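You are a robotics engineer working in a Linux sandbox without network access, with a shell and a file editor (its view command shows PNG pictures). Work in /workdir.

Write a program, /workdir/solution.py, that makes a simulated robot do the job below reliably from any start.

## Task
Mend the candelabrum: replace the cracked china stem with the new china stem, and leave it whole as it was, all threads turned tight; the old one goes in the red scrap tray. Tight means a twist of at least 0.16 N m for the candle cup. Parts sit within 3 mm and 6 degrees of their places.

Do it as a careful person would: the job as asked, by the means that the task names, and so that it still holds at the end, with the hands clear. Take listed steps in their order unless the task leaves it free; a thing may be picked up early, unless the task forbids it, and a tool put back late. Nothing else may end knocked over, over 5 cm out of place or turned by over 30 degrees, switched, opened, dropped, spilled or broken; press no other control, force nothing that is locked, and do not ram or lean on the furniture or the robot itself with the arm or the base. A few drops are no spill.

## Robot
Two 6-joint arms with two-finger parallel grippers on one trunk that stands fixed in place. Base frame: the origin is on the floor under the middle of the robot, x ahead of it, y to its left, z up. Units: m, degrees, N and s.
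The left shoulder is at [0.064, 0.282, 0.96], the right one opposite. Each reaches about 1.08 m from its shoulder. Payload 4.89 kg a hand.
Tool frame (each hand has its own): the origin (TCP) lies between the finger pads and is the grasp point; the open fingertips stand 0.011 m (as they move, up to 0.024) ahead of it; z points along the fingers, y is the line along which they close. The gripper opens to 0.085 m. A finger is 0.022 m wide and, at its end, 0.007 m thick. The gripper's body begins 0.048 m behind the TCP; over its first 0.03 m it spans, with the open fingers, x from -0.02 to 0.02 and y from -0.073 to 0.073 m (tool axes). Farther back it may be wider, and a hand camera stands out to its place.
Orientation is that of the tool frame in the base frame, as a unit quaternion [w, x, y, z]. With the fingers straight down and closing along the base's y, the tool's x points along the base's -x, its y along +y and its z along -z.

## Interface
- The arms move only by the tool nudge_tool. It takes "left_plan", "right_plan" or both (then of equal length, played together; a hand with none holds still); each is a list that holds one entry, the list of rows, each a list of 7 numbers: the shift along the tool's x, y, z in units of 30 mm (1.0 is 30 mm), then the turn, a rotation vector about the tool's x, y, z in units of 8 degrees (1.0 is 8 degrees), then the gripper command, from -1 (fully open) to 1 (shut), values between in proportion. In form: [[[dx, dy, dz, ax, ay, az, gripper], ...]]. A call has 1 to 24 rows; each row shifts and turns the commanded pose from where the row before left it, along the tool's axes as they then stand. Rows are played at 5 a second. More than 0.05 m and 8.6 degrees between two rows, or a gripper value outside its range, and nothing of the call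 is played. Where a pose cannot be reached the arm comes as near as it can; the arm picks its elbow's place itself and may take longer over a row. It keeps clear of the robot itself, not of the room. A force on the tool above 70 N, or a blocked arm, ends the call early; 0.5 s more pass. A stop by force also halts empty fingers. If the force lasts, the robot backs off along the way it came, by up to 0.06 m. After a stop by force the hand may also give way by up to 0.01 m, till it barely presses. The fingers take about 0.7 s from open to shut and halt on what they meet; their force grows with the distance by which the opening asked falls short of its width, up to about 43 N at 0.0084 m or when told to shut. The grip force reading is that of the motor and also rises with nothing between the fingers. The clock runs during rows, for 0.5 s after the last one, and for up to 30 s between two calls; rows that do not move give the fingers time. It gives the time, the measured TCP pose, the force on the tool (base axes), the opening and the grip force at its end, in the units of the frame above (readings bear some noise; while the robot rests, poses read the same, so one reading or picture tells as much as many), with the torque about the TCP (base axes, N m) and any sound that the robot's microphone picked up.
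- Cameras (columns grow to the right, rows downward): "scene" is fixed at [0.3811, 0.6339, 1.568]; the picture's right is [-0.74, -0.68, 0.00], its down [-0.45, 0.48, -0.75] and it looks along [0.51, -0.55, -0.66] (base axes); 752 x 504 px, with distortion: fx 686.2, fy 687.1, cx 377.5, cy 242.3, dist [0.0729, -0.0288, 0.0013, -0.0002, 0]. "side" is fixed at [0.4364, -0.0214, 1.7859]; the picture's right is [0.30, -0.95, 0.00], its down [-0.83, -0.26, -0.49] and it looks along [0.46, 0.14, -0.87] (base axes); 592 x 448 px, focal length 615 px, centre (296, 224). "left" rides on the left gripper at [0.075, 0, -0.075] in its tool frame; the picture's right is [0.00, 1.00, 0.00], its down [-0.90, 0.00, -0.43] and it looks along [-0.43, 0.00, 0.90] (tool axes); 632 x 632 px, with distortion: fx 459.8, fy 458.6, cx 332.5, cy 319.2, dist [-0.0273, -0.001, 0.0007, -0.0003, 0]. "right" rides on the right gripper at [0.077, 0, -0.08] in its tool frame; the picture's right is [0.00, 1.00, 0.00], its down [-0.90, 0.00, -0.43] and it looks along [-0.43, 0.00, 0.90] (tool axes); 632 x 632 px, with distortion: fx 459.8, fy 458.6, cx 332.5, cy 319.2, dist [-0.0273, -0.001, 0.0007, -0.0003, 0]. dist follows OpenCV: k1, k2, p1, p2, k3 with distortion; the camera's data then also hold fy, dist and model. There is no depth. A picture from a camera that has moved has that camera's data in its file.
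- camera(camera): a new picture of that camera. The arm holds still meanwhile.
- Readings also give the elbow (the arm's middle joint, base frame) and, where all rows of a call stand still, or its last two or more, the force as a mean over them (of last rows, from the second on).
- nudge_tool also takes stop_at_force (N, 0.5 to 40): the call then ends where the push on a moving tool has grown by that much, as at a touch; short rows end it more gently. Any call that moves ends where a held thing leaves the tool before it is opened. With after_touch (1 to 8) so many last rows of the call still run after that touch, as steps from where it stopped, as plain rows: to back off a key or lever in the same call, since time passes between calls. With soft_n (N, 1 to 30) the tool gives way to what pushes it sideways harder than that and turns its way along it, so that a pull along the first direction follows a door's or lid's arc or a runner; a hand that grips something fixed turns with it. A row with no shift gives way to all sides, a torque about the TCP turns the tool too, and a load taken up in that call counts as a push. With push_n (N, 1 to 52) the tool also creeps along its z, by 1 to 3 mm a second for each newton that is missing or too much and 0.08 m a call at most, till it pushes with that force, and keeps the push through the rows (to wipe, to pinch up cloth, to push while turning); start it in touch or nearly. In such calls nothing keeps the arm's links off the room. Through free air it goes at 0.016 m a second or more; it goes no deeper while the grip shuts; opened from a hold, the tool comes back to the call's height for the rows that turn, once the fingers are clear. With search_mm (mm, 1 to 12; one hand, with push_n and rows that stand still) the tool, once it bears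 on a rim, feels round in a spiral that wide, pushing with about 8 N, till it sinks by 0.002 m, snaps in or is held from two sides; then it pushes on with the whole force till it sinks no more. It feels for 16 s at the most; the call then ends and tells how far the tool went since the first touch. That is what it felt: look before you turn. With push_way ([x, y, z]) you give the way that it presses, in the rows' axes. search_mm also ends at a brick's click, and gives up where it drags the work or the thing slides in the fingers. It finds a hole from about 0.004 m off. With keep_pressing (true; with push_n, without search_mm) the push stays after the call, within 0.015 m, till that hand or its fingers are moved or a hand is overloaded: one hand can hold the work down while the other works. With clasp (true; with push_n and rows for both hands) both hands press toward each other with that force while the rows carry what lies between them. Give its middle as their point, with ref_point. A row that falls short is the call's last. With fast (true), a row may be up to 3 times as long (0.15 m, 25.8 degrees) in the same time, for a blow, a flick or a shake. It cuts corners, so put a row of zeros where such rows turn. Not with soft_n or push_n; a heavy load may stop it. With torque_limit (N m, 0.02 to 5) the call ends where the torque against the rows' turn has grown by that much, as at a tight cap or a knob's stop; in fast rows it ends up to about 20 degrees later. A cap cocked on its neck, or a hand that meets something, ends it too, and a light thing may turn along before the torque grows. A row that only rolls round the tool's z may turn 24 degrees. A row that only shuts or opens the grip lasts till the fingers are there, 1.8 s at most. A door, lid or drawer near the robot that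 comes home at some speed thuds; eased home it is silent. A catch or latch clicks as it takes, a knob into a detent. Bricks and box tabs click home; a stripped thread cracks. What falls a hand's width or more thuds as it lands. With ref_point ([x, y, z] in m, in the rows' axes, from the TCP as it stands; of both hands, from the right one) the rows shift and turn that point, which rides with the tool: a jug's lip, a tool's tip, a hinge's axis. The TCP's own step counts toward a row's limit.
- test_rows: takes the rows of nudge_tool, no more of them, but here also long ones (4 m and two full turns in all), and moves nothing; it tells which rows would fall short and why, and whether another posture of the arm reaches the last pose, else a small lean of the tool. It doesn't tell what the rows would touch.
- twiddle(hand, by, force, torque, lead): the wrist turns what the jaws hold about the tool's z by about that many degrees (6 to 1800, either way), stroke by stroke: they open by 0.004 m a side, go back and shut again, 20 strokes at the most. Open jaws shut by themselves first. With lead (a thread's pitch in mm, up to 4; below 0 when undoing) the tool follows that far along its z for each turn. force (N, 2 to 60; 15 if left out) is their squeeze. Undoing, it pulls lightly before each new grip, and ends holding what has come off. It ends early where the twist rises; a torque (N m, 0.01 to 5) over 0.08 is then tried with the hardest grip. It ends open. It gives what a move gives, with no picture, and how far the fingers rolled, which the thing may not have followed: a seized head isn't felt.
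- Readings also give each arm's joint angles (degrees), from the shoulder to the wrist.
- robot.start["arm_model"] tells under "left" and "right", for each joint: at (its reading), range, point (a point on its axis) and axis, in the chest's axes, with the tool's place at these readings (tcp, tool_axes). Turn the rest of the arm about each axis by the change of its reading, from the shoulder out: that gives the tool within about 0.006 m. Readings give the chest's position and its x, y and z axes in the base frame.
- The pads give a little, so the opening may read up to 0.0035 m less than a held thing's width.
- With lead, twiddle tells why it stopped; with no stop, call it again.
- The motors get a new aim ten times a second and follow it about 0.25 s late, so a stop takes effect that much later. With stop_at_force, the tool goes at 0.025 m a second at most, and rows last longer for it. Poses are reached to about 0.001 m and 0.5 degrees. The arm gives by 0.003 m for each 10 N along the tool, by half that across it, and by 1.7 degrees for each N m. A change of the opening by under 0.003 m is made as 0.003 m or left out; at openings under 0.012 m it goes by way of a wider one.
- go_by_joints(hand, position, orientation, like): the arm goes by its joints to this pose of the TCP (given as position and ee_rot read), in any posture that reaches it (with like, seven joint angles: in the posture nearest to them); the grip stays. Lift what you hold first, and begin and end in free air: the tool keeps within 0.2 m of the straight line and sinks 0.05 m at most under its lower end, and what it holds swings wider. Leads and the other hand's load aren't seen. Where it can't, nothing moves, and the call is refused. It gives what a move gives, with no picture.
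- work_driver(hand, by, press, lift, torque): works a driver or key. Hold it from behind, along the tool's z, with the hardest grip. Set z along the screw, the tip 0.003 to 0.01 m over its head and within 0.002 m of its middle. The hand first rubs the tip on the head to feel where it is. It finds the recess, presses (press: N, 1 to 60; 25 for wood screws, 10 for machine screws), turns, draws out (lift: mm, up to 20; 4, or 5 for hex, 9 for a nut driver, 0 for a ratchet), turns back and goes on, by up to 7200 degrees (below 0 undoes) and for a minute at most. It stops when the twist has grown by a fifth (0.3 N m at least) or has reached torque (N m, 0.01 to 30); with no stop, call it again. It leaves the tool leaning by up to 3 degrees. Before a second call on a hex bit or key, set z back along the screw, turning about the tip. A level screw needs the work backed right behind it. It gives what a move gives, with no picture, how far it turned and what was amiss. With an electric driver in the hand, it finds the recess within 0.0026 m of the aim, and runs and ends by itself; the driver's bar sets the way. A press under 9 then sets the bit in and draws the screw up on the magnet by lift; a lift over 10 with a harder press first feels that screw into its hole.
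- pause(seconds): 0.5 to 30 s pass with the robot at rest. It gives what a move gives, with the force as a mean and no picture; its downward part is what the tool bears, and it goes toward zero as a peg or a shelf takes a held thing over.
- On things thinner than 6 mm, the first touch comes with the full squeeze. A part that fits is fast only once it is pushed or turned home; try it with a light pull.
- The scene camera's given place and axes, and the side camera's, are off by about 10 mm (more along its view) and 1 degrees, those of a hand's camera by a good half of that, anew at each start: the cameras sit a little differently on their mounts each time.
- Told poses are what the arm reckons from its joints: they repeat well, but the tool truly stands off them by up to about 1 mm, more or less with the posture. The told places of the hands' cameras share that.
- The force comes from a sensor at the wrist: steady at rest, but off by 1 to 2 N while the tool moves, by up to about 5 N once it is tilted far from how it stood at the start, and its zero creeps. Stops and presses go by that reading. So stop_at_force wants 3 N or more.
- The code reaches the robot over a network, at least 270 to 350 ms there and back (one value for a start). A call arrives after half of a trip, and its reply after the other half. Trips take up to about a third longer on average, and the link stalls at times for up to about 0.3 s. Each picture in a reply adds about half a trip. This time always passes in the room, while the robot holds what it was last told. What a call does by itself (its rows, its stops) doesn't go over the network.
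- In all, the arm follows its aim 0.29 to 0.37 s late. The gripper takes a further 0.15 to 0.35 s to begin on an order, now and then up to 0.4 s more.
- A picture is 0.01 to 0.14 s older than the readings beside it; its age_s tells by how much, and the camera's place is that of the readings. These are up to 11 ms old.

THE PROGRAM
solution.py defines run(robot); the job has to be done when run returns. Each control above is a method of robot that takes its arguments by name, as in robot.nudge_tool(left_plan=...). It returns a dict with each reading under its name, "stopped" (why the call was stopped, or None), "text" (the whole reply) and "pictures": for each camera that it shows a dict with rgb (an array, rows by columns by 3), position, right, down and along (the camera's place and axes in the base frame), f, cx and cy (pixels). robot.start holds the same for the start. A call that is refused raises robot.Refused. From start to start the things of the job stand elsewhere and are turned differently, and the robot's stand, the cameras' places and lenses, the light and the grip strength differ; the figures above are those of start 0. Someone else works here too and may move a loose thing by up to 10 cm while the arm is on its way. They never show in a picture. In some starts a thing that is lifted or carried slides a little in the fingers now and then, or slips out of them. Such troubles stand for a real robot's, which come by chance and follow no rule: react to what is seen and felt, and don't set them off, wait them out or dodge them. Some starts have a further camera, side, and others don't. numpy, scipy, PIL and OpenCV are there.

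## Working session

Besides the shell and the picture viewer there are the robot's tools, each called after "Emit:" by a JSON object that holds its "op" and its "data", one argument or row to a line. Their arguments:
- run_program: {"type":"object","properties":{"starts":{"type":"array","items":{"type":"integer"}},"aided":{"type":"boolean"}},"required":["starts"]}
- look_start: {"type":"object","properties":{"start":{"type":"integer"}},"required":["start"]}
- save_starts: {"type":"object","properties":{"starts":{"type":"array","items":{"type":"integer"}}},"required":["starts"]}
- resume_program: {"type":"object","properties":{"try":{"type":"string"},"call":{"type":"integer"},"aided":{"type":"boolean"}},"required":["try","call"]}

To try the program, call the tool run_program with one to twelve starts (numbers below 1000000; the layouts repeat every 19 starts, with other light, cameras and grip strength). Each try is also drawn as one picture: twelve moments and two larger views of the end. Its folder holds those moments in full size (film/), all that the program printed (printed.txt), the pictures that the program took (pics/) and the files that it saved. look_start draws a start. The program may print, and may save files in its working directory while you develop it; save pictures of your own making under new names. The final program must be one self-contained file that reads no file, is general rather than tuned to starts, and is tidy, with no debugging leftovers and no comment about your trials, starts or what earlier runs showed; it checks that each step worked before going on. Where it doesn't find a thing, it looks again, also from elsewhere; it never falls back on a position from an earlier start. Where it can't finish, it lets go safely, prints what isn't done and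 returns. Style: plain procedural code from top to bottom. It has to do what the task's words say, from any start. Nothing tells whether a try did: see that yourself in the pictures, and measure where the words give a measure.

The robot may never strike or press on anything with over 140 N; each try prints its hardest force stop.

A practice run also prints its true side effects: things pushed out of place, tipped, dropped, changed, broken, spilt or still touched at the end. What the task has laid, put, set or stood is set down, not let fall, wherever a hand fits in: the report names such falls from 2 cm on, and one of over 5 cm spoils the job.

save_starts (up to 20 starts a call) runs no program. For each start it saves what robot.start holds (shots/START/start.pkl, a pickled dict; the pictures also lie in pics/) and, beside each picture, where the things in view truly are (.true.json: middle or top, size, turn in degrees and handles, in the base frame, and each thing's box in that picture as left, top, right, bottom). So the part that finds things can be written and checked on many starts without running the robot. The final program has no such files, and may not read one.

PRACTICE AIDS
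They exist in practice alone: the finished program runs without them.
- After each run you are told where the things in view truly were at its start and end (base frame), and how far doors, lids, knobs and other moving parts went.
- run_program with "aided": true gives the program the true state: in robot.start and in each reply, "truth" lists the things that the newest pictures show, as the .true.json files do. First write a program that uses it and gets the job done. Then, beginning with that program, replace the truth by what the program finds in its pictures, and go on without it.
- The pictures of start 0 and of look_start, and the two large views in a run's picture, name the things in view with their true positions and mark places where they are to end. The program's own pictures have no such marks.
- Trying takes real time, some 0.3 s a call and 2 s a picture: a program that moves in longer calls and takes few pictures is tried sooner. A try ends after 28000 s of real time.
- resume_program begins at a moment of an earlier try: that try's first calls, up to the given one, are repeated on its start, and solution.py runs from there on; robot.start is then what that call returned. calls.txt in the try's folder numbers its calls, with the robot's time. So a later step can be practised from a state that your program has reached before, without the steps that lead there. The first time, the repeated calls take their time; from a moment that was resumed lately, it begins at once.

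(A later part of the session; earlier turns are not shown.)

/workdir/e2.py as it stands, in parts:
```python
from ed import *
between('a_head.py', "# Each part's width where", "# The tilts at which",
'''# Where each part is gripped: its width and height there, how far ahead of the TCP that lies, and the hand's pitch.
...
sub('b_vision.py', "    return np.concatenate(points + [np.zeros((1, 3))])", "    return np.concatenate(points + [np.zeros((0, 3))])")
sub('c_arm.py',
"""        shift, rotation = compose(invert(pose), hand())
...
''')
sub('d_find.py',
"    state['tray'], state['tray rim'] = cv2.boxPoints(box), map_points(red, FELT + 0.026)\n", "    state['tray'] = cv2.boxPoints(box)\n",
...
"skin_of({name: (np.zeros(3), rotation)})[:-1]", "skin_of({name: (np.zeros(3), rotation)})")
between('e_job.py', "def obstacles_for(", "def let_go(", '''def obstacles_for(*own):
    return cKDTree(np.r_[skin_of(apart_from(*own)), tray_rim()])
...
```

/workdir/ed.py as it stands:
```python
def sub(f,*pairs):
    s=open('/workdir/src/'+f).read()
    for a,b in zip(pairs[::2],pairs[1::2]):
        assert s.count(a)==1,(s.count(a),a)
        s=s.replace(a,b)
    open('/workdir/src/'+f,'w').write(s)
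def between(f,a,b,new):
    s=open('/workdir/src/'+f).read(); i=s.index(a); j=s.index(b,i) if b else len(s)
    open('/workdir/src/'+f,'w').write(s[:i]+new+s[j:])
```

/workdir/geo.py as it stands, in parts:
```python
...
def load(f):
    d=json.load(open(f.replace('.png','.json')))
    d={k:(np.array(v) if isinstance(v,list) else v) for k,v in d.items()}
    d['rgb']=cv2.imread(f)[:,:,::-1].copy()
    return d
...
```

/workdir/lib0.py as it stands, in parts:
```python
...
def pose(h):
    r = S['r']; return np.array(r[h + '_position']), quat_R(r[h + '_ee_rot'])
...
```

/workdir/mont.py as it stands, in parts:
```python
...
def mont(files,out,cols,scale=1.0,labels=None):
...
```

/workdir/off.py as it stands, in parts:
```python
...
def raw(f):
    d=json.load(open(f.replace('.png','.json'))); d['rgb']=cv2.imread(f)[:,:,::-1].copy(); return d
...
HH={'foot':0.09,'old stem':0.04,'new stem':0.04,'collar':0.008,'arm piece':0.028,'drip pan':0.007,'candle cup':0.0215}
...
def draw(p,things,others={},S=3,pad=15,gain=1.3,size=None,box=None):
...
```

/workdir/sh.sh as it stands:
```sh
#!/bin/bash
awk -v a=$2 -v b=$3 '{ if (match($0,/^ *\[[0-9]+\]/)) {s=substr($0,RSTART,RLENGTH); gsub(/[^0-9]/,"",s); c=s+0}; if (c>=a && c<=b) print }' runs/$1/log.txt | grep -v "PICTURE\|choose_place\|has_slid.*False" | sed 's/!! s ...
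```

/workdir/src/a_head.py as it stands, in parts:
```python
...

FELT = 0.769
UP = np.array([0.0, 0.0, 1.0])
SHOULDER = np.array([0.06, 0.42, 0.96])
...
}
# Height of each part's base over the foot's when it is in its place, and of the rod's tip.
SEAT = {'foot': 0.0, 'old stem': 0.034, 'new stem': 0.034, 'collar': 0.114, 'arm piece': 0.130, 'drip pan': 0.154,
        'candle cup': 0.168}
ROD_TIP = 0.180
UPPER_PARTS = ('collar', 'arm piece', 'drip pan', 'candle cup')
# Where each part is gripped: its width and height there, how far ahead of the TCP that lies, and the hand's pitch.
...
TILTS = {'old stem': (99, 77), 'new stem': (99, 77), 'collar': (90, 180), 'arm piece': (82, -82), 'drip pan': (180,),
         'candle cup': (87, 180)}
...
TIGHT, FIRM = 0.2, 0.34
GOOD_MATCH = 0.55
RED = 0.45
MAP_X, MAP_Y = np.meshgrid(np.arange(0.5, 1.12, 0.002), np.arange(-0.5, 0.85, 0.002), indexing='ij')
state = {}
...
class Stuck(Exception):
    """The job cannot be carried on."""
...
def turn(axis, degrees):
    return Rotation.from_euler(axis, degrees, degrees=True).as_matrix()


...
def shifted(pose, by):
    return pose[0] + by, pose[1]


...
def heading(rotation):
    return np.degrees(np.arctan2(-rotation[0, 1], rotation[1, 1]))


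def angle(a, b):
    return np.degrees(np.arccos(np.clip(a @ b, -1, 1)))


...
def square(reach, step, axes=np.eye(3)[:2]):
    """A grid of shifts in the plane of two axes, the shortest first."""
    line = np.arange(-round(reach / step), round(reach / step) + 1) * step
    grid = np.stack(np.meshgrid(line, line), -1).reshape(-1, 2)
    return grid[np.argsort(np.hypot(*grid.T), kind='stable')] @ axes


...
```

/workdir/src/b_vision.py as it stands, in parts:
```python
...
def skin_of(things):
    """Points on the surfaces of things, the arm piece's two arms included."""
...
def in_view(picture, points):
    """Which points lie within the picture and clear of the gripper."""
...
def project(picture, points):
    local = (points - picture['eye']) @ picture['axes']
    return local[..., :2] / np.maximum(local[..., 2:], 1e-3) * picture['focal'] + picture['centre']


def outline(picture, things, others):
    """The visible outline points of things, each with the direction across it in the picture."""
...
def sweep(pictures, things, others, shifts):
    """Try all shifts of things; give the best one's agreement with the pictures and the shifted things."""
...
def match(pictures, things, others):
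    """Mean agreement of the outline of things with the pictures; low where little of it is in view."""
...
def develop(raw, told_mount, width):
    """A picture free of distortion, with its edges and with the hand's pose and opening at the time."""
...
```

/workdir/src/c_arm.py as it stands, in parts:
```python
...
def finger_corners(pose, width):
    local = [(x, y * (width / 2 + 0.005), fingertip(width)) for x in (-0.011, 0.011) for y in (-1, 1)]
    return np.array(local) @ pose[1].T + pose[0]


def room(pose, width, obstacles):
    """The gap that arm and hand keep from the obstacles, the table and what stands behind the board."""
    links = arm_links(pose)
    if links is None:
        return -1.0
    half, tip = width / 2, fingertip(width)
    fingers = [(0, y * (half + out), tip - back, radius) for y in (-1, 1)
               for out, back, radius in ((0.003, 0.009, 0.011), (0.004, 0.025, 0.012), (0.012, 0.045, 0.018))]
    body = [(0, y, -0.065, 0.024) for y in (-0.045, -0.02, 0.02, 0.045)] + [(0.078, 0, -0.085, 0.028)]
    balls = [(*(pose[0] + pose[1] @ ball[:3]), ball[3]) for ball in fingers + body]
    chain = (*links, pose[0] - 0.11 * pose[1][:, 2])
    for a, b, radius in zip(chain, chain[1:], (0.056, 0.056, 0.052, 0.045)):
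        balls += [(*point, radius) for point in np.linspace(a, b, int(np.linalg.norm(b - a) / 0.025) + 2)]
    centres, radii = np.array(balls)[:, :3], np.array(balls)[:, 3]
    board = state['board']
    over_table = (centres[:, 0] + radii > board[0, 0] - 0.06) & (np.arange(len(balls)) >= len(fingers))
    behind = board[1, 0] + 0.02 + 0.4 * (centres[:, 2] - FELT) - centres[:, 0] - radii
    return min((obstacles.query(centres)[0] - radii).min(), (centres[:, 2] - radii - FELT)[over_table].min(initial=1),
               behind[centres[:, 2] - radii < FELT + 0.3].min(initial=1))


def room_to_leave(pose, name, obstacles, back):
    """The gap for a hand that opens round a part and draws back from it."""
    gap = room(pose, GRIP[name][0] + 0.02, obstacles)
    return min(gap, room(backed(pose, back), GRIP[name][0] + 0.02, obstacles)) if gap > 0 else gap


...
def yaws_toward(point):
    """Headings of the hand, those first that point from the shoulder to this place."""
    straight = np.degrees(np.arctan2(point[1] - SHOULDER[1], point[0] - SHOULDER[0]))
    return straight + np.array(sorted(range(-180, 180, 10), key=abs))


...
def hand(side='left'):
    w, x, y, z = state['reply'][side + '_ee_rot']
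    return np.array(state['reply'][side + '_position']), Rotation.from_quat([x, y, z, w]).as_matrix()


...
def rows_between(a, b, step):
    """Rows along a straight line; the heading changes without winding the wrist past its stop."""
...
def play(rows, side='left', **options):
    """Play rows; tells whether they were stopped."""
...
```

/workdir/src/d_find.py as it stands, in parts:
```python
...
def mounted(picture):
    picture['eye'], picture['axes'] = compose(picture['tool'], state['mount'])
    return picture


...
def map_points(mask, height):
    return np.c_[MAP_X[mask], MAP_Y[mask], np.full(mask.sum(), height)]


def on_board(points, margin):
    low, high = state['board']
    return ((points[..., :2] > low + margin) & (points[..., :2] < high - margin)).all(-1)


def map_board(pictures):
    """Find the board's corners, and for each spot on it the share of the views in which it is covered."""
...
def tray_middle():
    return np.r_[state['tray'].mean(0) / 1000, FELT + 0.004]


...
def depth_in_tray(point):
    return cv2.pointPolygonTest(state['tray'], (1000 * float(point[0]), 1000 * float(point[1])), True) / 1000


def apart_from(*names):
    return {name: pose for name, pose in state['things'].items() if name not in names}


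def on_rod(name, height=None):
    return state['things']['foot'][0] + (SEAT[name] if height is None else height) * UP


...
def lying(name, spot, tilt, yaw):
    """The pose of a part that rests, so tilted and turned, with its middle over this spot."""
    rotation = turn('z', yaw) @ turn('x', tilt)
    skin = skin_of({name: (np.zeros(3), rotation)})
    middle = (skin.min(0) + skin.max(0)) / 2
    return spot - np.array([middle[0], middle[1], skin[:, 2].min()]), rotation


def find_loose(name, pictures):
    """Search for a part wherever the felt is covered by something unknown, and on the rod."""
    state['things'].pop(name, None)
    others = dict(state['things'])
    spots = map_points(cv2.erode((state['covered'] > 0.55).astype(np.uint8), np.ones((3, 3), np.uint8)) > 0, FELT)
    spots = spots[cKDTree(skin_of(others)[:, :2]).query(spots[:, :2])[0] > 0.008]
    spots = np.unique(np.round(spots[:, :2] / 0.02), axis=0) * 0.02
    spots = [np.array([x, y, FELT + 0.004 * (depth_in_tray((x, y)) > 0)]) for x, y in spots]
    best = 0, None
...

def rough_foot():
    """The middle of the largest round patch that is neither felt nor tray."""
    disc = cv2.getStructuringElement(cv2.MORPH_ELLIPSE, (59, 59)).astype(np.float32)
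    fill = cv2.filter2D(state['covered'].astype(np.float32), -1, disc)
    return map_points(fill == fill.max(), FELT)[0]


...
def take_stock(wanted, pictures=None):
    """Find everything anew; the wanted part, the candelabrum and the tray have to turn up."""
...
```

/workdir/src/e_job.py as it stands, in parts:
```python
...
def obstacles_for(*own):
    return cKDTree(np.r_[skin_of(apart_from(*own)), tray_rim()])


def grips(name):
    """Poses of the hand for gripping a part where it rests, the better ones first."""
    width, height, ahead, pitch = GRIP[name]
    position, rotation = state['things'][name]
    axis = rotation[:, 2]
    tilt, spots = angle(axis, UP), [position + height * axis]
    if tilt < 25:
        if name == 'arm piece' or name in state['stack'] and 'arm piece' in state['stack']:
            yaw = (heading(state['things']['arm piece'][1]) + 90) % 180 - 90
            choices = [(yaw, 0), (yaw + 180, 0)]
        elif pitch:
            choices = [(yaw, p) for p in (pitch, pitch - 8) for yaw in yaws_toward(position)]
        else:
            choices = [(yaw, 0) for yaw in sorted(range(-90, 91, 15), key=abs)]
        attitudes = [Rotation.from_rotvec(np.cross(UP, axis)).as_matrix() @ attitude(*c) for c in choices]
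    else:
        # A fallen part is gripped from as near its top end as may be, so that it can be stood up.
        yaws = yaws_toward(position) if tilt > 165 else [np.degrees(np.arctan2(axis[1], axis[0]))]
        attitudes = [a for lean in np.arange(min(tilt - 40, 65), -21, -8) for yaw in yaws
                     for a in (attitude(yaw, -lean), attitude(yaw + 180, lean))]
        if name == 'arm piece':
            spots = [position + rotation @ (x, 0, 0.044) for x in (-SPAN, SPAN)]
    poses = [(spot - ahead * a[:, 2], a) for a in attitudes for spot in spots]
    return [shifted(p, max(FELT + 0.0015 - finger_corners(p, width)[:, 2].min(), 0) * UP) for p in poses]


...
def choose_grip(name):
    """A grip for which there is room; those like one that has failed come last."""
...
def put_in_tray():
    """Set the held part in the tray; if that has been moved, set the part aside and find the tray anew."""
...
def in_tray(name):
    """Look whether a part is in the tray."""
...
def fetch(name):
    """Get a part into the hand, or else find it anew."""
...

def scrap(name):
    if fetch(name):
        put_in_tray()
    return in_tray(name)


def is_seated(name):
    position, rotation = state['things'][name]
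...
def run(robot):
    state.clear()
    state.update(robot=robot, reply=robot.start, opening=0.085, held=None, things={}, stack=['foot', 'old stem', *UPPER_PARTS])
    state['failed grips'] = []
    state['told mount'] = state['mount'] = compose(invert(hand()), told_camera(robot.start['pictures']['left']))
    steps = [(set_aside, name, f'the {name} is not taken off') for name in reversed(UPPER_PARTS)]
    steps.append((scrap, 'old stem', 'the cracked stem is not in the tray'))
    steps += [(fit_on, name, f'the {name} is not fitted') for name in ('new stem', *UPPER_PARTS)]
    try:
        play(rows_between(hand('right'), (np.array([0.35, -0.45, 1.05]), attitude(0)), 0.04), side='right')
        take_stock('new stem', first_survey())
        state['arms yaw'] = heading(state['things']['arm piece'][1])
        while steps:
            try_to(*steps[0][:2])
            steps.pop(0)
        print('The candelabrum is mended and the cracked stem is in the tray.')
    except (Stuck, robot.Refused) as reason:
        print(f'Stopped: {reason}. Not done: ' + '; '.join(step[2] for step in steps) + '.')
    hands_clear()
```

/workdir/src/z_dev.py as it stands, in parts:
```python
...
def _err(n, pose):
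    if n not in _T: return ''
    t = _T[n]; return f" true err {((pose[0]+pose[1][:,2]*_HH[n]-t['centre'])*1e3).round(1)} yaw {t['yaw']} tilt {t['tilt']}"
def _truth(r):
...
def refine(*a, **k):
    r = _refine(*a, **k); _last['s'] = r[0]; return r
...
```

```bash
cd /workdir && awk '{ if (match($0,/^ *\[[0-9]+\]/)) {s=substr($0,RSTART,RLENGTH); gsub(/[^0-9]/,"",s); c=s+0}; if (c>=328 && c<=371) print }' runs/019_start49/log.txt | grep -v "PICTURE\|refit\|map_board\|find_tray" | sed 's/!! stopped in row/STOP/; s/(left hand).*//; s/^ *//; s/  */ /g; s/true err/e/; s/< see_held pic = True/seen/; s/ t[0-9.]* / /; s/choose_place.* = /choose_place = /' | cut -c1-130
```

```text
< find_loose candle cup [pic,pic,pic,pic,pic] = True [709.1 439.8 780.9] yaw 11.4 tilt 85.5 e [-0.6 -0.4 -0.5] yaw 7.0 tilt 85 0.7
< take_stock = None 
> take candle cup
< choose_grip candle cup = [713.6 410.5 795.7] yaw -81.3 tilt 166.5 
[329] 21r [715.8 396.4 859.2] y-81.3 p13.6 F[0.37, -0.32, 0.3] Mz0.03 w0.0511 
< choose_grip candle cup = [713.7 410.5 795.6] yaw -82.7 tilt 167.3 
[331] 4r [714.8 400.2 839.6] y-82.8 p12.5 F[0.12, 0.08, 0.49] Mz0.04 w0.0511 
[332] 12r [713.5 410.8 796.5] y-82.6 p13.0 F[-0.63, -0.11, 0.52] Mz0.0 w0.0511 
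[333] 3r [713.6 410.9 795.4] y-82.7 p12.5 F[-0.69, -0.07, 0.96] Mz0.01 w0.0511 
[334] 1r [713.6 410.9 795.5] y-82.7 p12.5 F[-0.63, -0.17, 1.28] Mz0.01 w0.0308 
< hold candle cup = True 0.71 [25.6 0.4 20.4] yaw -90.9 tilt 108.8 
[336] 6r [713.6 410.6 825.5] y-82.7 p12.5 F[-0.46, -0.1, -0.69] Mz0.0 w0.0308 
seen 0.76 [25. 0.6 21.7] yaw -90.9 tilt 108.9 e [-0.5 -0.5 -1.4] yaw 5.0 tilt 84 
< take = True 
> put_on_rod
< well_held = False 
< put_on_rod = False 
> put_aside
< choose_place = None 
< choose_place = [[0.706 0.48 0.769],150,90] 
[338] 24r [ 706.3 448.9 1003.4] y41.4 p15.9 F[1.0, -0.5, -0.2] Mz-0.03 w0.0308 
[339] 23r [700.4 482.5 831.9] y150.0 p18.9 F[-0.26, 0.53, -0.22] Mz0.01 w0.0308 
seen 0.75 [24.7 0.7 22.1] yaw -90.9 tilt 109.3 e [-1.6 0.5 -1.2] yaw -119.0 tilt 90 
> set_down [[0.706 0.48 0.769],150,90]
[341] 4r [699.1 483.7 817.8] y150.0 p19.3 F[-0.21, 0.62, 0.11] Mz-0.01 w0.0308 
[342] 6r [699.7 483. 803.9] y150.0 p19.3 F[0.24, -0.07, -0.19] Mz-0.01 w0.0308 
[343] 14r [700. 483.5 797. ] y150.0 p19.2 F[0.3, 0.4, 1.3] Mz-0.01 w0.0308 STOP 12 
< lower [699.5 483. 797.7] yaw 150.0 tilt 160.7 = -0.0007 
seen 0.70 [24.6 0.7 22.3] yaw -90.9 tilt 109.6 e [-0.8 -0.1 -1.2] yaw -119.0 tilt 91 
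[345] 1r [699.9 483.5 797. ] y150.0 p19.2 F[-0.03, 0.68, 0.44] Mz0.0 w0.0507 
[346] 6r [680.7 493.7 858. ] y150.0 p19.2 F[-0.67, 0.15, -0.3] Mz0.0 w0.0507 
< set_down = True 
> take_stock candle cup
[348] 1r [680.7 493.7 857.9] y150.0 p19.2 F[-0.41, 0.06, -0.44] Mz0.0 w0.0846 
[349] 24r [ 637.1 521.5 1053.5] y25.0 p8.1 F[-0.2, 0.3, 0.3] Mz0.0 w0.0846 
[350] 3r [ 637.3 521.4 1053.4] y25.0 p8.1 F[-0.38, 0.06, 0.48] Mz0.0 w0.0846 
[352] 11r [ 642. 435.4 1053.2] y-25.1 p8.2 F[-0.29, 0.53, 0.23] Mz0.0 w0.0846 
[354] 11r [ 638.1 202.1 1053.9] y25.2 p8.0 F[-0.33, 0.24, 0.15] Mz0.0 w0.0846 
[356] 13r [ 660.2 139.6 1053.3] y-45.2 p7.9 F[0.3, 0.63, -0.17] Mz-0.02 w0.0846 
[358] 11r [ 631.6 -89. 1053.5] y5.2 p7.7 F[-0.26, -0.11, 0.65] Mz0.01 w0.0846 
< find_loose candle cup [pic,pic,pic,pic,pic] = True [724.2 465.3 780.8] yaw -119.6 tilt 86.0 e [-0.9 0.1 -0.7] yaw -123.0 tilt 85
< take_stock = None 
< put_aside = None 
> take candle cup
< choose_grip candle cup = [694.6 480.5 794.6] yaw 152.7 tilt 134.0 
[360] 24r [ 651.7 433.3 1003.1] y135.3 p39.8 F[-0.2, 0.7, -0.2] Mz-0.03 w0.0507 
[361] 9r [654.6 501.7 837.7] y152.7 p46.2 F[-0.45, 1.14, 0.38] Mz-0.03 w0.0507 
< choose_grip candle cup = [694.3 480.3 794.7] yaw 152.8 tilt 134.9 
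[363] 3r [666. 494.9 826.4] y152.5 p45.0 F[-0.66, 1.2, -0.26] Mz-0.04 w0.0507 
[364] 11r [694.2 480. 794.7] y152.8 p45.3 F[-0.6, 1.38, 0.29] Mz-0.08 w0.0507 
[365] 3r [694.2 480.1 794.7] y152.8 p45.3 F[-0.68, 1.45, 0.4] Mz-0.1 w0.0507 
[366] 1r [694.1 481. 794.6] y153.0 p45.3 F[-0.35, 1.08, -0.19] Mz-0.07 w0.0308 
< hold candle cup = True 0.76 [13.5 0.6 33.8] yaw -89.8 tilt 140.6 
[368] 6r [694.4 480.7 824.7] y153.0 p45.2 F[-0.67, 1.41, -1.16] Mz-0.11 w0.0308 
seen 0.86 [14.5 0.6 34.7] yaw -89.8 tilt 135.8 e [-0.4 -0. -2.7] yaw -122.0 tilt 84 
< take = True 
> put_on_rod
< well_held = False 
< put_on_rod = False 
> put_aside
< choose_place = [[0.706 0.42 0.769],30,0] 
[370] 24r [ 694.3 440.2 1009.2] y80.2 p7.7 F[-0.2, 0.0, -0.8] Mz0.02 w0.0308 
[371] 9r [ 694.7 417.7 1010.4] y39.0 p37.4 F[-1.2, -0.4, -0.9] Mz0.0 w0.0308 
DROP candle cup from [701.7 424.4 974. ] yaw 128.9 tilt 6.7
```

```bash
cd /workdir && python3 - <<'E'
from ed import *
between('d_find.py','def find_loose(name, pictures):','def rough_foot():','''def resting_point(spot):
    """Where something would rest at this spot: on the marble, in the tray, on the felt or on the table."""
    if np.linalg.norm(spot - state['things']['foot'][0][:2]) < 0.06:
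        return np.r_[spot, FELT + MARBLE]
    if depth_in_tray(spot) > 0:
        return np.r_[spot, tray_middle()[2]]
    return np.r_[spot, FELT if on_board(spot, -0.01) else TABLE]


def unexplained(picture, things):
    """The picture without the edges that these things account for."""
    keep = np.ones(picture['rgb'].shape[:2], np.uint8)
    column, line = project(picture, outline(picture, things, {})[0]).round().astype(int).T
    keep[line, column] = 0
    keep = cv2.erode(keep, np.ones((5, 5), np.uint8))[..., None]
    return {**picture, 'fine': picture['fine'] * keep, 'coarse': picture['coarse'] * keep}


def search(name, pictures, spots, reach, slack):
    """Fits of a part that rests, in any of its ways, near these spots; one that is mostly hidden counts for less."""
    others, fits = state['things'], []
    pictures = [unexplained(picture, others) for picture in pictures]
    for tilt in (0, *TILTS[name]):
        yaws = range(0, 360, 12) if tilt % 180 else range(0, 180, 4) if name == 'arm piece' else [0]
        poses = [lying(name, np.zeros(3), tilt, yaw) for yaw in yaws]
        rough = []
        for spot in map(resting_point, spots):
            nearest = sorted(pictures, key=lambda p: (not in_view(p, spot), np.linalg.norm(p['eye'] - spot)))[:2]
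            rough += [sweep(nearest, {name: shifted(pose, spot)}, {}, square(reach, 0.002)) for pose in poses]
        for _, guess in sorted(rough, key=lambda t: -t[0])[:6]:
            guess = sweep(pictures, guess, others, square(0.004, 0.001))[1]
            score, guess = refine(pictures, refine(pictures, guess, others, slack)[1], others, slack)
            seen, whole = (sum(len(outline(p, guess, hiding)[0]) for p in pictures) for hiding in (others, {}))
            fits.append((score * min(seen / (0.7 * whole + 1), 1), guess))
    return fits


def find_loose(name, pictures):
    """Search for a part on the rod, then where the felt is covered by something unknown, then all round."""
    others, fits = state['things'], [(GOOD_MATCH, None)]
    if SEAT[name] > SEAT[state['stack'][-1]]:
        guess = {name: (on_rod(name), turn('z', state['arms yaw']))}
        guess = sweep(pictures, guess, others, np.arange(0, ROD_TIP - SEAT[name], 0.001)[:, None] * UP)[1]
        fits.append(refine(pictures, guess, others, (0.5, 0.5, 1, 2, 2, 3)))
    likely = map_points(cv2.erode((state['covered'] > 0.55).astype(np.uint8), np.ones((3, 3), np.uint8)) > 0, 0)[:, :2]
    likely = np.unique(np.round(likely[cKDTree(skin_of(others)[:, :2]).query(likely)[0] > 0.008] / 0.02), axis=0) * 0.02
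    all_round = state['board'].mean(0) + square(0.6, 0.03)[:, :2]
    for spots, reach, slack in ((likely, 0.012, (3, 3, 1, 1, 1, 5)),
                                (all_round[on_board(all_round, -0.15)], 0.016, (5, 5, 5, 10, 10, 10))):
        if max(score for score, _ in fits) < SURE_MATCH:
            fits += [(score, fit) for score, fit in search(name, pictures, spots, reach, slack)
                     if score > SURE_MATCH or on_board(fit[name][0], 0)]
    found = max(fits, key=lambda t: t[0])[1]
    if found is None:
        return False
    position, rotation = found[name]
    if rotation[2, 2] > 0.995 and name != 'arm piece':
        rotation = np.eye(3)
    state['things'][name] = position, rotation
    if np.hypot(*(position - on_rod(name))[:2]) < 0.004:
        state['stack'].append(name)
    return True


''')
sub('a_head.py','FELT = 0.769\n','TABLE, FELT = 0.76, 0.769\n','ROD_TIP = 0.180\n','MARBLE, ROD_TIP = 0.0235, 0.180\n','GOOD_MATCH = 0.55\n','GOOD_MATCH, SURE_MATCH = 0.55, 0.63\n',
 'of each part\'s base over the foot\'s when it is in its place, and of the rod\'s tip.','of each part\'s base over the foot\'s when it is in its place, of the marble\'s top and of the rod\'s tip.')
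E
cat > t9.py <<'E'
"""replay find_loose cases"""
from off import *
import off,re
G=vars(off)
def cases(d):
    R=pickle.load(open(d+'/rec.pkl','rb')); fs=sorted(glob.glob(d+'/pics/*_left.png'))[1:]
    k=-1; out=[]; k0=0
    for l in open(d+'/log.txt'):
        if 'PICTURE' in l: k+=1
        m=re.search(r'< find_loose ([a-z ]+) \[',l)
        if m: out.append((m.group(1),list(range(k-4,k+1)) if k>7 else list(range(k+1))))
    return R,fs,out
def setup(R,fs,idx):
    st=G['state']; st.clear(); st.update(pickle.loads(pickle.dumps(R[idx[-1]]['state'])))
    if idx[0]==0: st['mount']=R[idx[-1]+1]['state']['mount']
    st.setdefault('arms yaw',0); st['reply']={'left_width':0.085}
    return [mounted(develop(raw(fs[i]),st['told mount'],0.085)) for i in idx]
_search=search
def search2(name,p,spots,reach,slack):
    t=time.time(); f=_search(name,p,spots,reach,slack)
    print('    ',len(spots),'spots',f'{time.time()-t:.0f}s',[' '.join(f'{s:.2f}' for s in sorted([x[0] for x in f[i:i+6]])[::-2]) for i in range(0,len(f),6)]); return f
G['search']=search2
def nomove(*a): raise Stuck('x')
G['set_fingers']=nomove
if __name__=='__main__':
  for d in sys.argv[2:]:
    R,fs,cs=cases(d); last=None
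    for name,idx in cs:
        if (idx[0]==0)!=(sys.argv[1]=='first'): continue
        pics=setup(R,fs,idx); print(d[5:],name,R[idx[-1]]['call'])
        try: take_stock(name,pics)
        except Stuck: print('   NOT FOUND; truth',R[idx[-1]]['truth'][name]); continue
        p=G['state']['things'][name]; T=R[idx[-1]]['truth'][name]
        print('   err',((p[0]+p[1][:,2]*HH[name]-T['centre'])*1e3).round(1),'tilt',round(angle(p[1][:,2],UP)),T['tilt'],'rod' if name in G['state']['stack'] else '',flush=True)
E
(python3 t9.py later runs/019_start{38,41,42,45,47,39} > /tmp/a.txt 2>&1 & python3 t9.py later runs/015_start{19,21,26} runs/019_start43 > /tmp/b.txt 2>&1; wait); cat /tmp/a.txt /tmp/b.txt
```

```text
019_start38 collar 152
     33 spots 7s ['0.64 0.27 0.22', '0.52 0.47 0.44', '0.51 0.51 0.28']
   err [-0.1 -0.7 -0.7] tilt 0 0 
019_start41 collar 222
     33 spots 8s ['0.90 0.90 0.90', '0.49 0.49 0.47', '0.75 0.75 0.27']
   err [ 1.3  0.  -1.1] tilt 0 0 
019_start42 collar 149
   err [-0.3 -1.7 -0.1] tilt 0 0 rod
019_start42 drip pan 286
     27 spots 3s ['0.69 0.22 0.17', '0.83 0.25 0.24']
   err [ 0.2 -0.4  0.1] tilt 179 180 
019_start45 drip pan 113
     51 spots 3s ['0.74 0.74 0.22', '0.90 0.90 0.22']
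   err [-0.3  0.4 -0.2] tilt 178 180 
019_start45 collar 159
     44 spots 9s ['0.87 0.87 0.24', '0.47 0.44 0.42', '0.62 0.62 0.20']
   err [-0.3  0.3 -0.2] tilt 0 0 
019_start47 collar 151
     30 spots 6s ['0.27 0.25 0.15', '0.65 0.52 0.43', '0.29 0.29 0.22']
   err [-290.5 -212.1   19. ] tilt 87 180 
019_start39 candle cup 269
     41 spots 8s ['0.75 0.75 0.22', '0.40 0.32 0.32', '0.58 0.39 0.36']
   err [ 0.1 -0.2  0.3] tilt 0 0 
015_start19 drip pan 275
     47 spots 3s ['0.63 0.63 0.21', '0.67 0.67 0.30']
   err [ 2.1 -0.6  1. ] tilt 180 0 
015_start26 drip pan 107
   err [-0.3 -0.3 -0.1] tilt 0 0 rod
015_start26 collar 241
     43 spots 9s ['0.86 0.86 0.22', '0.57 0.48 0.47', '0.70 0.70 0.28']
   err [-0.3 -0.3 -0.1] tilt 0 0 
019_start43 old stem 171
   err [ 0.1 -0.1 -0. ] tilt 0 0 rod
019_start43 new stem 220
     38 spots 19s ['0.80 0.80 0.79', '0.33 0.32 0.30', '0.33 0.32 0.29']
   err [-0.4  0.6 -0.1] tilt 0 0 
```

```bash
cd /workdir && cat > t10.py <<'E'
from t9 import *
import t9
ims=[]
for d,k in (('019_start38',1),('019_start47',1),('015_start19',1)):
    R,fs,cs=cases('runs/'+d); name,idx=cs[k]; pics=setup(R,fs,idx); take_stock(name,pics); st=G['state']
    th={name:st['things'][name]}; o=apart_from(name)
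    for p in pics:
        n=len(outline(p,th,{})[0]); print(d,n,len(outline(p,th,o)[0]),round(match([p],th,o),2),round(match([unexplained(p,o)],th,o),2))
        ims.append(draw(p,th,o,size=240,pad=25) if n>10 else np.zeros((240,240,3),np.uint8))
    print({n:(q[0]*1e3).round() for n,q in st['things'].items()},st['board'])
mont(ims,'v/a.png',5)
E
python3 t10.py
```

```text
     33 spots 7s ['0.64 0.27 0.22', '0.52 0.47 0.44', '0.51 0.51 0.28']
019_start38 193 193 0.02 0.02
019_start38 193 193 0.88 0.88
019_start38 193 193 0.89 0.89
019_start38 195 146 0.86 0.83
019_start38 0 0 0.0 0.0
{'foot': array([857., 266., 769.]), 'old stem': array([857., 266., 803.]), 'new stem': array([843., 109., 769.]), 'candle cup': array([839., 394., 769.]), 'drip pan': array([795., 434., 769.]), 'arm piece': array([870., 494., 770.]), 'collar': array([919., 374., 768.])} [[ 0.752 -0.254]
 [ 0.992  0.558]]
     30 spots 5s ['0.27 0.25 0.15', '0.65 0.52 0.43', '0.29 0.29 0.22']
019_start47 0 0 0.0 0.0
019_start47 151 151 0.69 0.69
019_start47 151 151 0.7 0.7
019_start47 70 70 0.46 0.46
019_start47 0 0 0.0 0.0
{'foot': array([698., 263., 769.]), 'old stem': array([698., 263., 803.]), 'new stem': array([612.,  13., 769.]), 'candle cup': array([708., 476., 769.]), 'drip pan': array([646., 475., 769.]), 'arm piece': array([720., 597., 769.]), 'collar': array([601., 239., 787.])} [[ 0.602 -0.158]
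 [ 0.842  0.66 ]]
     47 spots 2s ['0.63 0.63 0.21', '0.67 0.67 0.30']
015_start19 176 176 -0.03 -0.03
015_start19 196 196 0.95 0.95
015_start19 196 196 0.95 0.95
015_start19 91 91 0.85 0.85
015_start19 0 0 0.0 0.0
{'foot': array([858., 266., 769.]), 'candle cup': array([830., 377., 769.]), 'old stem': array([889., -75., 773.]), 'new stem': array([858., 266., 803.]), 'collar': array([858., 266., 883.]), 'arm piece': array([858., 266., 899.]), 'drip pan': array([787., 403., 784.])} [[ 0.752 -0.254]
 [ 0.994  0.56 ]]
```

View /workdir/v/a.png

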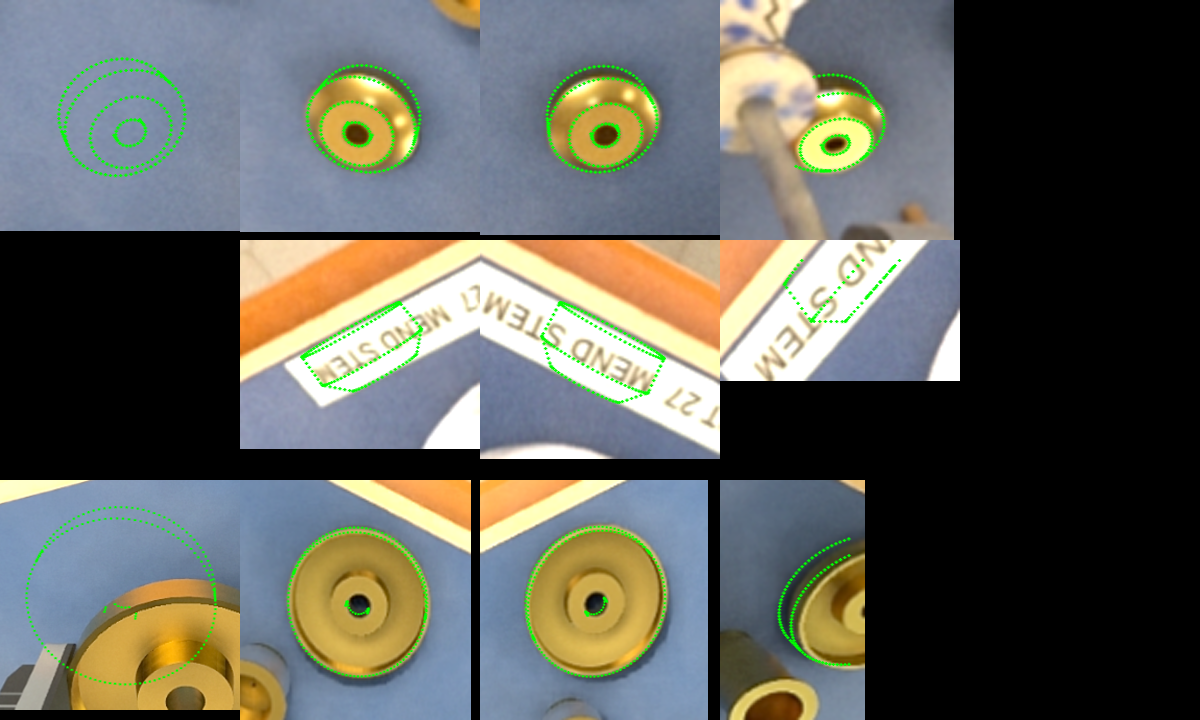

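```bash
cd /workdir && python3 - <<'E'
from ed import *
sub('a_head.py','0.55, 0.63','0.55, 0.7')
s=open('t9.py').read()
s=s.replace("        m=re.search(","        if '> take_stock' in l: k0=k+1\n        if '< map_board' in l and k>7: cur=list(range(k0,k+1)); k0=k+1\n        m=re.search(").replace("list(range(k-4,k+1)) if","cur if")
s=s.replace("def nomove","""_ref=refine
def ref2(p,t,o,slack,*a):
    r=_ref(p,t,o,slack,*a)
    if slack==(0.5,0.5,1,2,2,3): print(f'     on rod {r[0]:.2f}')
    return r
G['refine']=ref2
def nomove""")
open('t9.py','w').write(s)
E
(timeout 570 python3 t9.py later runs/019_start{38,47,42,45,41,39} > /tmp/a.txt 2>&1 & timeout 570 python3 t9.py later runs/015_start{19,21,26} runs/019_start{43,49} > /tmp/b.txt 2>&1; wait); cat /tmp/a.txt /tmp/b.txt
```

```text
019_start38 collar 152
     on rod 0.22
     37 spots 6s ['0.87 0.87 0.26', '0.49 0.47 0.47', '0.69 0.69 0.28']
   err [-0.1 -0.7 -0.7] tilt 0 0 
019_start47 collar 151
     on rod 0.21
     30 spots 6s ['0.27 0.25 0.15', '0.65 0.52 0.43', '0.29 0.29 0.22']
     703 spots 117s ['0.55 0.47 0.47', '0.55 0.49 0.48', '0.73 0.51 0.46']
   err [-2.2  2.5  0.4] tilt 178 180 
019_start42 collar 149
     on rod 0.74
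   err [-0.3 -1.7 -0.1] tilt 0 0 rod
019_start42 drip pan 286
     on rod 0.12
     27 spots 3s ['0.69 0.22 0.17', '0.83 0.25 0.24']
   err [ 0.2 -0.4  0.1] tilt 179 180 
019_start45 drip pan 113
     on rod 0.03
     51 spots 3s ['0.74 0.74 0.22', '0.90 0.90 0.22']
   err [-0.3  0.4 -0.2] tilt 178 180 
019_start45 collar 159
     on rod 0.22
     44 spots 9s ['0.87 0.87 0.24', '0.47 0.44 0.42', '0.62 0.62 0.20']
   err [-0.3  0.3 -0.2] tilt 0 0 
019_start41 collar 222
     on rod 0.23
     33 spots 7s ['0.90 0.90 0.90', '0.49 0.49 0.47', '0.75 0.75 0.27']
   err [ 1.3  0.  -1.1] tilt 0 0 
019_start39 candle cup 269
     on rod 0.14
     41 spots 10s ['0.75 0.75 0.22', '0.40 0.32 0.32', '0.58 0.39 0.36']
   err [ 0.1 -0.2  0.3] tilt 0 0 
015_start19 drip pan 275
     on rod 0.04
     47 spots 2s ['0.90 0.90 0.45', '0.93 0.93 0.32']
   err [ 2.1 -0.6  0.9] tilt 180 0 
015_start26 drip pan 107
     on rod 0.74
   err [-0.3 -0.3 -0.1] tilt 0 0 rod
015_start26 collar 241
     on rod 0.22
     43 spots 7s ['0.86 0.86 0.22', '0.57 0.48 0.47', '0.70 0.70 0.28']
   err [-0.3 -0.3 -0.1] tilt 0 0 
019_start43 old stem 171
     on rod 0.74
   err [ 0.1 -0.1 -0. ] tilt 0 0 rod
019_start43 new stem 220
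     on rod 0.06
     38 spots 15s ['0.80 0.80 0.79', '0.33 0.32 0.30', '0.33 0.32 0.29']
   err [-0.4  0.6 -0.1] tilt 0 0 
019_start49 drip pan 107
     on rod 0.73
   err [-0.1  0.4  0.2] tilt 0 0 rod
019_start49 new stem 218
     on rod 0.05
     56 spots 21s ['0.84 0.84 0.25', '0.31 0.31 0.21', '0.30 0.25 0.24']
   err [-0.9  1.2 -0. ] tilt 0 0 
019_start49 candle cup 328
     on rod 0.07
     40 spots 9s ['0.27 0.23 0.21', '0.74 0.74 0.53', '0.41 0.29 0.26']
   err [-0.5 -0.3 -0. ] tilt 87 85 
019_start49 candle cup 359
     on rod 0.08
     38 spots 9s ['0.24 0.23 0.22', '0.79 0.78 0.42', '0.41 0.29 0.29']
   err [-0.9  0.  -0.5] tilt 87 85 
019_start49 candle cup 385
     on rod 0.09
     31 spots 8s ['0.27 0.27 0.05', '0.46 0.43 0.39', '0.41 0.29 0.24']
     703 spots 143s ['0.47 0.30 0.27', '0.62 0.44 0.42', '0.51 0.44 0.39']
   NOT FOUND; truth {'name': 'candle cup', 'centre': [-0.063, 0.567, 0.021], 'size': [0.032, 0.032, 0.043], 'yaw': 79.0, 'tilt': 180, 'foot_top_z': [0.0, 0.043]}
019_start49 candle cup 396
     on rod 0.07
     59 spots 14s ['0.29 0.18 0.13', '0.34 0.33 0.30', '0.21 0.16 0.02']
     703 spots 151s ['0.37 0.34 0.31', '0.60 0.42 0.37', '0.40 0.32 0.25']
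   err [668.4  67.5 762.5] tilt 90 180 
019_start49 candle cup 407
     on rod 0.22
     62 spots 15s ['0.13 0.09 0.06', '0.33 0.30 0.25', '0.12 0.01 -0.00']
     629 spots 138s ['0.60 0.31 0.25', '0.77 0.43 0.32', '0.49 0.32 0.16']
   err [566.5 108.4 752.8] tilt 90 180 
```

```bash
cd /workdir && python3 - <<'E'
from ed import *
between('d_find.py','def search(name, pictures, spots','def rough_foot():','''def search(name, pictures, spots, reach, slack):
    """Fits of a part that rests, in any of its ways, near these spots: agreement, points in view and pose."""
    others, fits = state['things'], []
    pictures = [unexplained(picture, others) for picture in pictures]
    for tilt in (0, *TILTS[name]):
        yaws = range(0, 360, 12) if tilt % 180 else range(0, 180, 4) if name == 'arm piece' else [0]
        poses = [lying(name, np.zeros(3), tilt, yaw) for yaw in yaws]
        rough = []
        for spot in map(resting_point, spots):
            nearest = sorted((p for p in pictures if in_view(p, spot)), key=lambda p: np.linalg.norm(p['eye'] - spot))[:2]
            rough += [sweep(nearest, {name: shifted(pose, spot)}, {}, square(reach, 0.002)) for pose in poses]
        for _, guess in sorted(rough, key=lambda t: -t[0])[:6]:
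            guess = sweep(pictures, guess, others, square(0.004, 0.001))[1]
            score, guess = refine(pictures, refine(pictures, guess, others, slack)[1], others, slack)
            seen, whole = (sum(len(outline(p, guess, hiding)[0]) for p in pictures) for hiding in (others, {}))
            fits.append((score * min(seen / max(0.7 * whole, 220), 1), seen, guess[name]))
    return fits


def find_on_rod(name, pictures):
    """Look whether a part has stayed on the rod, or fallen back onto it."""
    if SEAT[name] <= SEAT[state['stack'][-1]]:
        return False
    guess = {name: (on_rod(name), turn('z', state['arms yaw']))}
    guess = sweep(pictures, guess, state['things'], np.arange(0, ROD_TIP - SEAT[name], 0.001)[:, None] * UP)[1]
    score, found = refine(pictures, guess, state['things'], (0.5, 0.5, 1, 2, 2, 3))
    if score < GOOD_MATCH - 0.1:
        return False
    state['things'].update(found)
    state['stack'].append(name)
    return True


def find_loose(name, pictures, least):
    """Search for a part where the felt is covered by something unknown, then on and round the whole board."""
    covered = map_points(cv2.erode((state['covered'] > 0.55).astype(np.uint8), np.ones((3, 3), np.uint8)) > 0, 0)[:, :2]
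    unknown = covered[cKDTree(skin_of(state['things'])[:, :2]).query(covered)[0] > 0.008]
    all_round = state['board'].mean(0) + square(0.6, 0.03)[:, :2]
    all_round = all_round[on_board(all_round, -0.15) & (all_round[:, 0] > state['board'][0, 0] - 0.05)]
    for spots, reach, slack in ((np.unique(np.round(unknown / 0.02), axis=0) * 0.02, 0.012, (3, 3, 1, 1, 1, 5)),
                                (all_round, 0.016, (5, 5, 5, 10, 10, 10))):
        fits = [fit for fit in search(name, pictures, spots, reach, slack) if fit[0] > least]
        if fits:
            # Of two fits that agree alike, the one that accounts for more edges is the truer.
            position, rotation = max(fits, key=lambda fit: (fit[0] - GOOD_MATCH) * fit[1])[2]
            state['things'][name] = position, np.eye(3) if rotation[2, 2] > 0.995 and name != 'arm piece' else rotation
            return True
    return False


''')
sub('d_find.py','''            find_loose(name, pictures)
''','''            if not find_on_rod(name, pictures):
                find_loose(name, pictures, SURE_MATCH if attempt < 2 else GOOD_MATCH)
''')
s=open('t9.py').read()
s=s.replace("""[' '.join(f'{s:.2f}' for s in sorted([x[0] for x in f[i:i+6]])[::-2]) for i in range(0,len(f),6)]""","""' | '.join('%.2f n%d q%.0f'%max((x[0],x[1],(x[0]-GOOD_MATCH)*x[1]) for x in f[i:i+6]) for i in range(0,len(f),6))""")
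open('t9.py','w').write(s)
E
cat > t11.py <<'E'
"""every loose part in every survey, as if lost"""
from t9 import *
G['search']=lambda n,p,spots,r,s: search2(n,p,spots,r,s) if r<0.015 else []
G['refine']=_ref if 0 else G['refine']
import t9
for d in sys.argv[2:]:
    R,fs,cs=cases(d)
    for name,idx in [c for c in cs if c[1][0]][:3:2]:
        pics=setup(R,fs,idx); st=G['state']; map_board(pics); T=R[idx[-1]]['truth']
        import io,contextlib
        with contextlib.redirect_stdout(io.StringIO()):
            try: take_stock(name,pics)
            except Stuck: continue
        for n in sys.argv[1].split(','):
            if n not in st['things'] or n in st['stack']: continue
            old=st['things'].pop(n); print(d[5:],n,end=''); ok=find_loose(n,pics,SURE_MATCH)
            if ok:
                p=st['things'][n]; e=np.linalg.norm(p[0]+p[1][:,2]*HH[n]-T[n]['centre'])*1e3
                if e>3 or abs(angle(p[1][:,2],UP)-T[n]['tilt'])>8: print('   WRONG',round(e),round(angle(p[1][:,2],UP)),T[n]['tilt'])
            else: print('   NONE')
            st['things'][n]=old; sys.stdout.flush()
E
(timeout 570 python3 t11.py "drip pan,collar,candle cup,arm piece" runs/019_start{38,42,45,41,39,47} > /tmp/a.txt 2>&1 & timeout 570 python3 t11.py "drip pan,collar,candle cup,arm piece" runs/015_start{19,26} runs/019_start{43,49,40} > /tmp/b.txt 2>&1; wait); cat /tmp/a.txt /tmp/b.txt | sed 's/  */ /g; s/_start/ /; s/[0-9]* spots//'
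```

```text
019 38 drip pan  2s 0.89 n1010 q341 | 0.93 n440 q166
019 38 collar  8s 0.87 n532 q170 | 0.49 n397 q-25 | 0.69 n348 q50
019 38 candle cup  9s 0.77 n681 q149 | 0.32 n550 q-127 | 0.58 n540 q14
019 38 arm piece  46s 0.79 n1575 q374 | 0.30 n968 q-240 | 0.30 n968 q-241
019 42 drip pan  2s 0.89 n1348 q457 | 0.92 n535 q200
019 42 candle cup  6s 0.77 n643 q141 | 0.30 n505 q-126 | 0.57 n502 q8
019 42 arm piece  45s 0.79 n1581 q387 | 0.28 n888 q-244 | 0.28 n1640 q-449
019 45 drip pan  2s 0.74 n1395 q264 | 0.90 n563 q194
 WRONG 3 0 180
019 45 candle cup  7s 0.78 n695 q157 | 0.31 n601 q-145 | 0.59 n522 q19
019 41 drip pan  2s 0.89 n1354 q465 | 0.93 n537 q201
019 41 collar  5s 0.90 n575 q200 | 0.49 n441 q-25 | 0.75 n372 q74
019 41 candle cup  6s 0.78 n687 q159 | 0.33 n548 q-122 | 0.60 n522 q25
019 41 arm piece  39s 0.80 n1657 q416 | 0.31 n1499 q-362 | 0.31 n1499 q-362
019 39 candle cup  8s 0.75 n591 q120 | 0.40 n426 q-62 | 0.58 n426 q11
015 19 drip pan  2s 0.90 n1181 q410 | 0.93 n483 q183
015 19 candle cup  7s 0.80 n673 q166 | 0.46 n585 q-51 | 0.56 n534 q5
015 26 candle cup  11s 0.78 n687 q159 | 0.31 n548 q-132 | 0.58 n522 q16
019 43 drip pan  3s 0.88 n1351 q449 | 0.92 n537 q201
019 43 collar  10s 0.86 n583 q183 | 0.49 n407 q-24 | 0.63 n366 q29
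019 43 candle cup  9s 0.78 n691 q159 | 0.29 n542 q-138 | 0.59 n522 q21
019 43 arm piece  43s 0.78 n1625 q369 | 0.30 n976 q-247 | 0.30 n976 q-247
019 49 candle cup  7s 0.75 n691 q140 | 0.43 n563 q-68 | 0.58 n526 q15
019 49 candle cup  7s 0.27 n598 q-165 | 0.74 n505 q94 | 0.41 n358 q-49
019 40 drip pan  3s 0.87 n1362 q431 | 0.92 n547 q201
019 40 candle cup  11s 0.75 n688 q138 | 0.29 n542 q-140 | 0.56 n522 q5
```

```bash
cd /workdir && python3 - <<'E'
from ed import *
sub('d_find.py',"""            fits.append((score * min(seen / max(0.7 * whole, 220), 1), seen, guess[name]))""",
"""            fits.append((score * min(seen / max(0.7 * whole, 220), 1), guess[name]))""",
"""near these spots: agreement, points in view and pose.\"\"\"""","""near these spots; one that is little seen counts for less.\"\"\"""",
"""            # Of two fits that agree alike, the one that accounts for more edges is the truer.
            position, rotation = max(fits, key=lambda fit: (fit[0] - GOOD_MATCH) * fit[1])[2]
""","""            # An upturned part shows so few edges that they also fit an upright one, so upright has a head start.
            position, rotation = max(fits, key=lambda fit: fit[0] + 0.09 * (fit[1][1][2, 2] > 0.9))[1]
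""")
sub('e_job.py',"""        elif pitch:
            choices = [(yaw, p) for p in (pitch, pitch - 8) for yaw in yaws_toward(position)]
        else:
            choices = [(yaw, 0) for yaw in sorted(range(-90, 91, 15), key=abs)]
""","""        elif pitch:
            choices = [(yaw, p) for p in (pitch, pitch - 8) for yaw in yaws_toward(position)]
        else:
            choices = [(yaw, 0) for yaw in sorted(range(-90, 91, 15), key=abs)]
        if name not in state['stack']:
            yaws = [yaw for yaw, _ in choices] if name == 'arm piece' else yaws_toward(position)
            choices += [(yaw, p) for p in (0, 15, -15, 30, -30, 45) for yaw in yaws]
""",
"""    return [shifted(p, max(FELT + 0.0015 - finger_corners(p, width)[:, 2].min(), 0) * UP) for p in poses]
""","""    floor = min(skin_of({name: (position, rotation)})[:, 2].min(), FELT) + 0.0015
    return [shifted(p, max(floor - finger_corners(p, width)[:, 2].min(), 0) * UP) for p in poses]
""",
"""def scrap(name):
    if fetch(name):
        put_in_tray()
    return in_tray(name)
""","""def scrap(name):
    if in_tray(name):
        return True
    if fetch(name):
        put_in_tray()
    return False
""",
"""    try:
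        play(rows_between(hand('right')""","""    steps.append((scrap, 'old stem', 'the cracked stem is not seen in the tray at the end'))
    try:
        play(rows_between(hand('right')""")
sub('c_arm.py',"""    behind = board[1, 0] + 0.02 + 0.4""","""    back = max(board[1, 0], *(position[0] + 0.035 for position, _ in state['things'].values()))
    behind = back + 0.02 + 0.4""")
s=open('t9.py').read()
s=s.replace("""'%.2f n%d q%.0f'%max((x[0],x[1],(x[0]-GOOD_MATCH)*x[1]) for x in f[i:i+6])""","""'%.2f'%max(x[0] for x in f[i:i+6])""")
s=s.replace("""else '',flush=True)""","""else '',flush=True)
        G['state']['held']=None
        try: g=choose_grip(name); print('   grip',(g[0]*1e3).round(),round(heading(g[1])),round(angle(g[1][:,2],-UP)),'gap',round(room_to_leave(g,name,obstacles_for(*G['state']['stack']) if name in G['state']['stack'] else obstacles_for(name),0.065)*1e3))
        except Stuck as e: print('  ',e)""")
open('t9.py','w').write(s)
E
(timeout 575 python3 t9.py later runs/019_start{38,42,45,41,47} runs/015_start19 > /tmp/a.txt 2>&1 & timeout 575 python3 t9.py later runs/019_start40 > /tmp/b.txt 2>&1; wait); cat /tmp/a.txt /tmp/b.txt | sed 's/  */ /g; s/_start/ /'
```

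```text
019 38 collar 152
 on rod 0.22
 37 spots 6s 0.87 | 0.49 | 0.69
 err [-0.1 -0.7 -0.7] tilt 0 0 
 grip [919. 374. 793.] 0 0 gap 25
019 42 collar 149
 on rod 0.74
 err [-0.4 -1.5 -0.1] tilt 1 0 rod
 grip [788. 239. 907.] 0 1 gap 140
019 42 drip pan 286
 on rod 0.12
 27 spots 2s 0.69 | 0.83
 err [ 0.2 -0.4 0.1] tilt 179 180 
 grip [734. 320. 788.] 101 65 gap 13
019 45 drip pan 113
 on rod 0.03
 51 spots 2s 0.74 | 0.90
 err [-0.3 0.4 -0.2] tilt 178 180 
 grip [756. 374. 788.] 146 65 gap 14
019 45 collar 159
 on rod 0.22
 44 spots 6s 0.87 | 0.47 | 0.62
 err [-0.3 0.3 -0.2] tilt 0 0 
 grip [859. 441. 793.] 0 0 gap 32
019 41 collar 222
 on rod 0.23
 33 spots 6s 0.90 | 0.49 | 0.75
 err [ 1.3 0. -1.1] tilt 0 0 
 grip [753. 340. 792.] 0 0 gap 28
019 47 collar 151
 on rod 0.21
 30 spots 5s 0.27 | 0.65 | 0.29
 555 spots 87s 0.55 | 0.55 | 0.73
 err [-2.2 2.5 0.4] tilt 178 180 
 grip [895. 441. 784.] -98 49 gap 14
015 19 drip pan 275
 on rod 0.04
 47 spots 2s 0.90 | 0.93
 err [ 0.4 -0.2 -0.3] tilt 0 0 
Traceback (most recent call last):
 File "/workdir/t9.py", line 44, in <module>
 try: g=choose_grip(name); print(' grip',(g[0]*1e3).round(),round(heading(g[1])),round(angle(g[1][:,2],-UP)),'gap',round(room_to_leave(g,name,obstacles_for(*G['state']['stack']) if name in G['state']['stack'] else obstacles_for(name),0.065)*1e3))
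 ~~~~~~~~~~~^^^^^^
 File "<string>", line 934, in choose_grip
 File "<string>", line 931, in failures
KeyError: 'failed grips'
019 40 arm piece 125
 on rod 0.57
 err [-0.5 -0.3 2.7] tilt 1 0 rod
 grip [763. 204. 927.] 89 1 gap 154
019 40 arm piece 148
 on rod 0.71
 err [ 0.4 -0.9 0.4] tilt 0 0 rod
 grip [762. 203. 924.] 89 0 gap 153
019 40 new stem 237
 on rod 0.12
 42 spots 14s 0.20 | 0.28 | 0.26
 555 spots 201s 0.39 | 0.74 | 0.45
 err [-1.3 -0.5 0.8] tilt 90 90 
 there is no room to grip the new stem
019 40 new stem 248
 on rod 0.11
 43 spots 15s 0.27 | 0.23 | 0.30
 518 spots 199s 0.35 | 0.51 | 0.47
 NOT FOUND; truth {'name': 'new china stem', 'centre': [1.034, 0.245, 0.78], 'size': [0.043, 0.043, 0.08], 'yaw': -77.0, 'tilt': 90, 'foot_top_z': [0.752, 0.808]}
```

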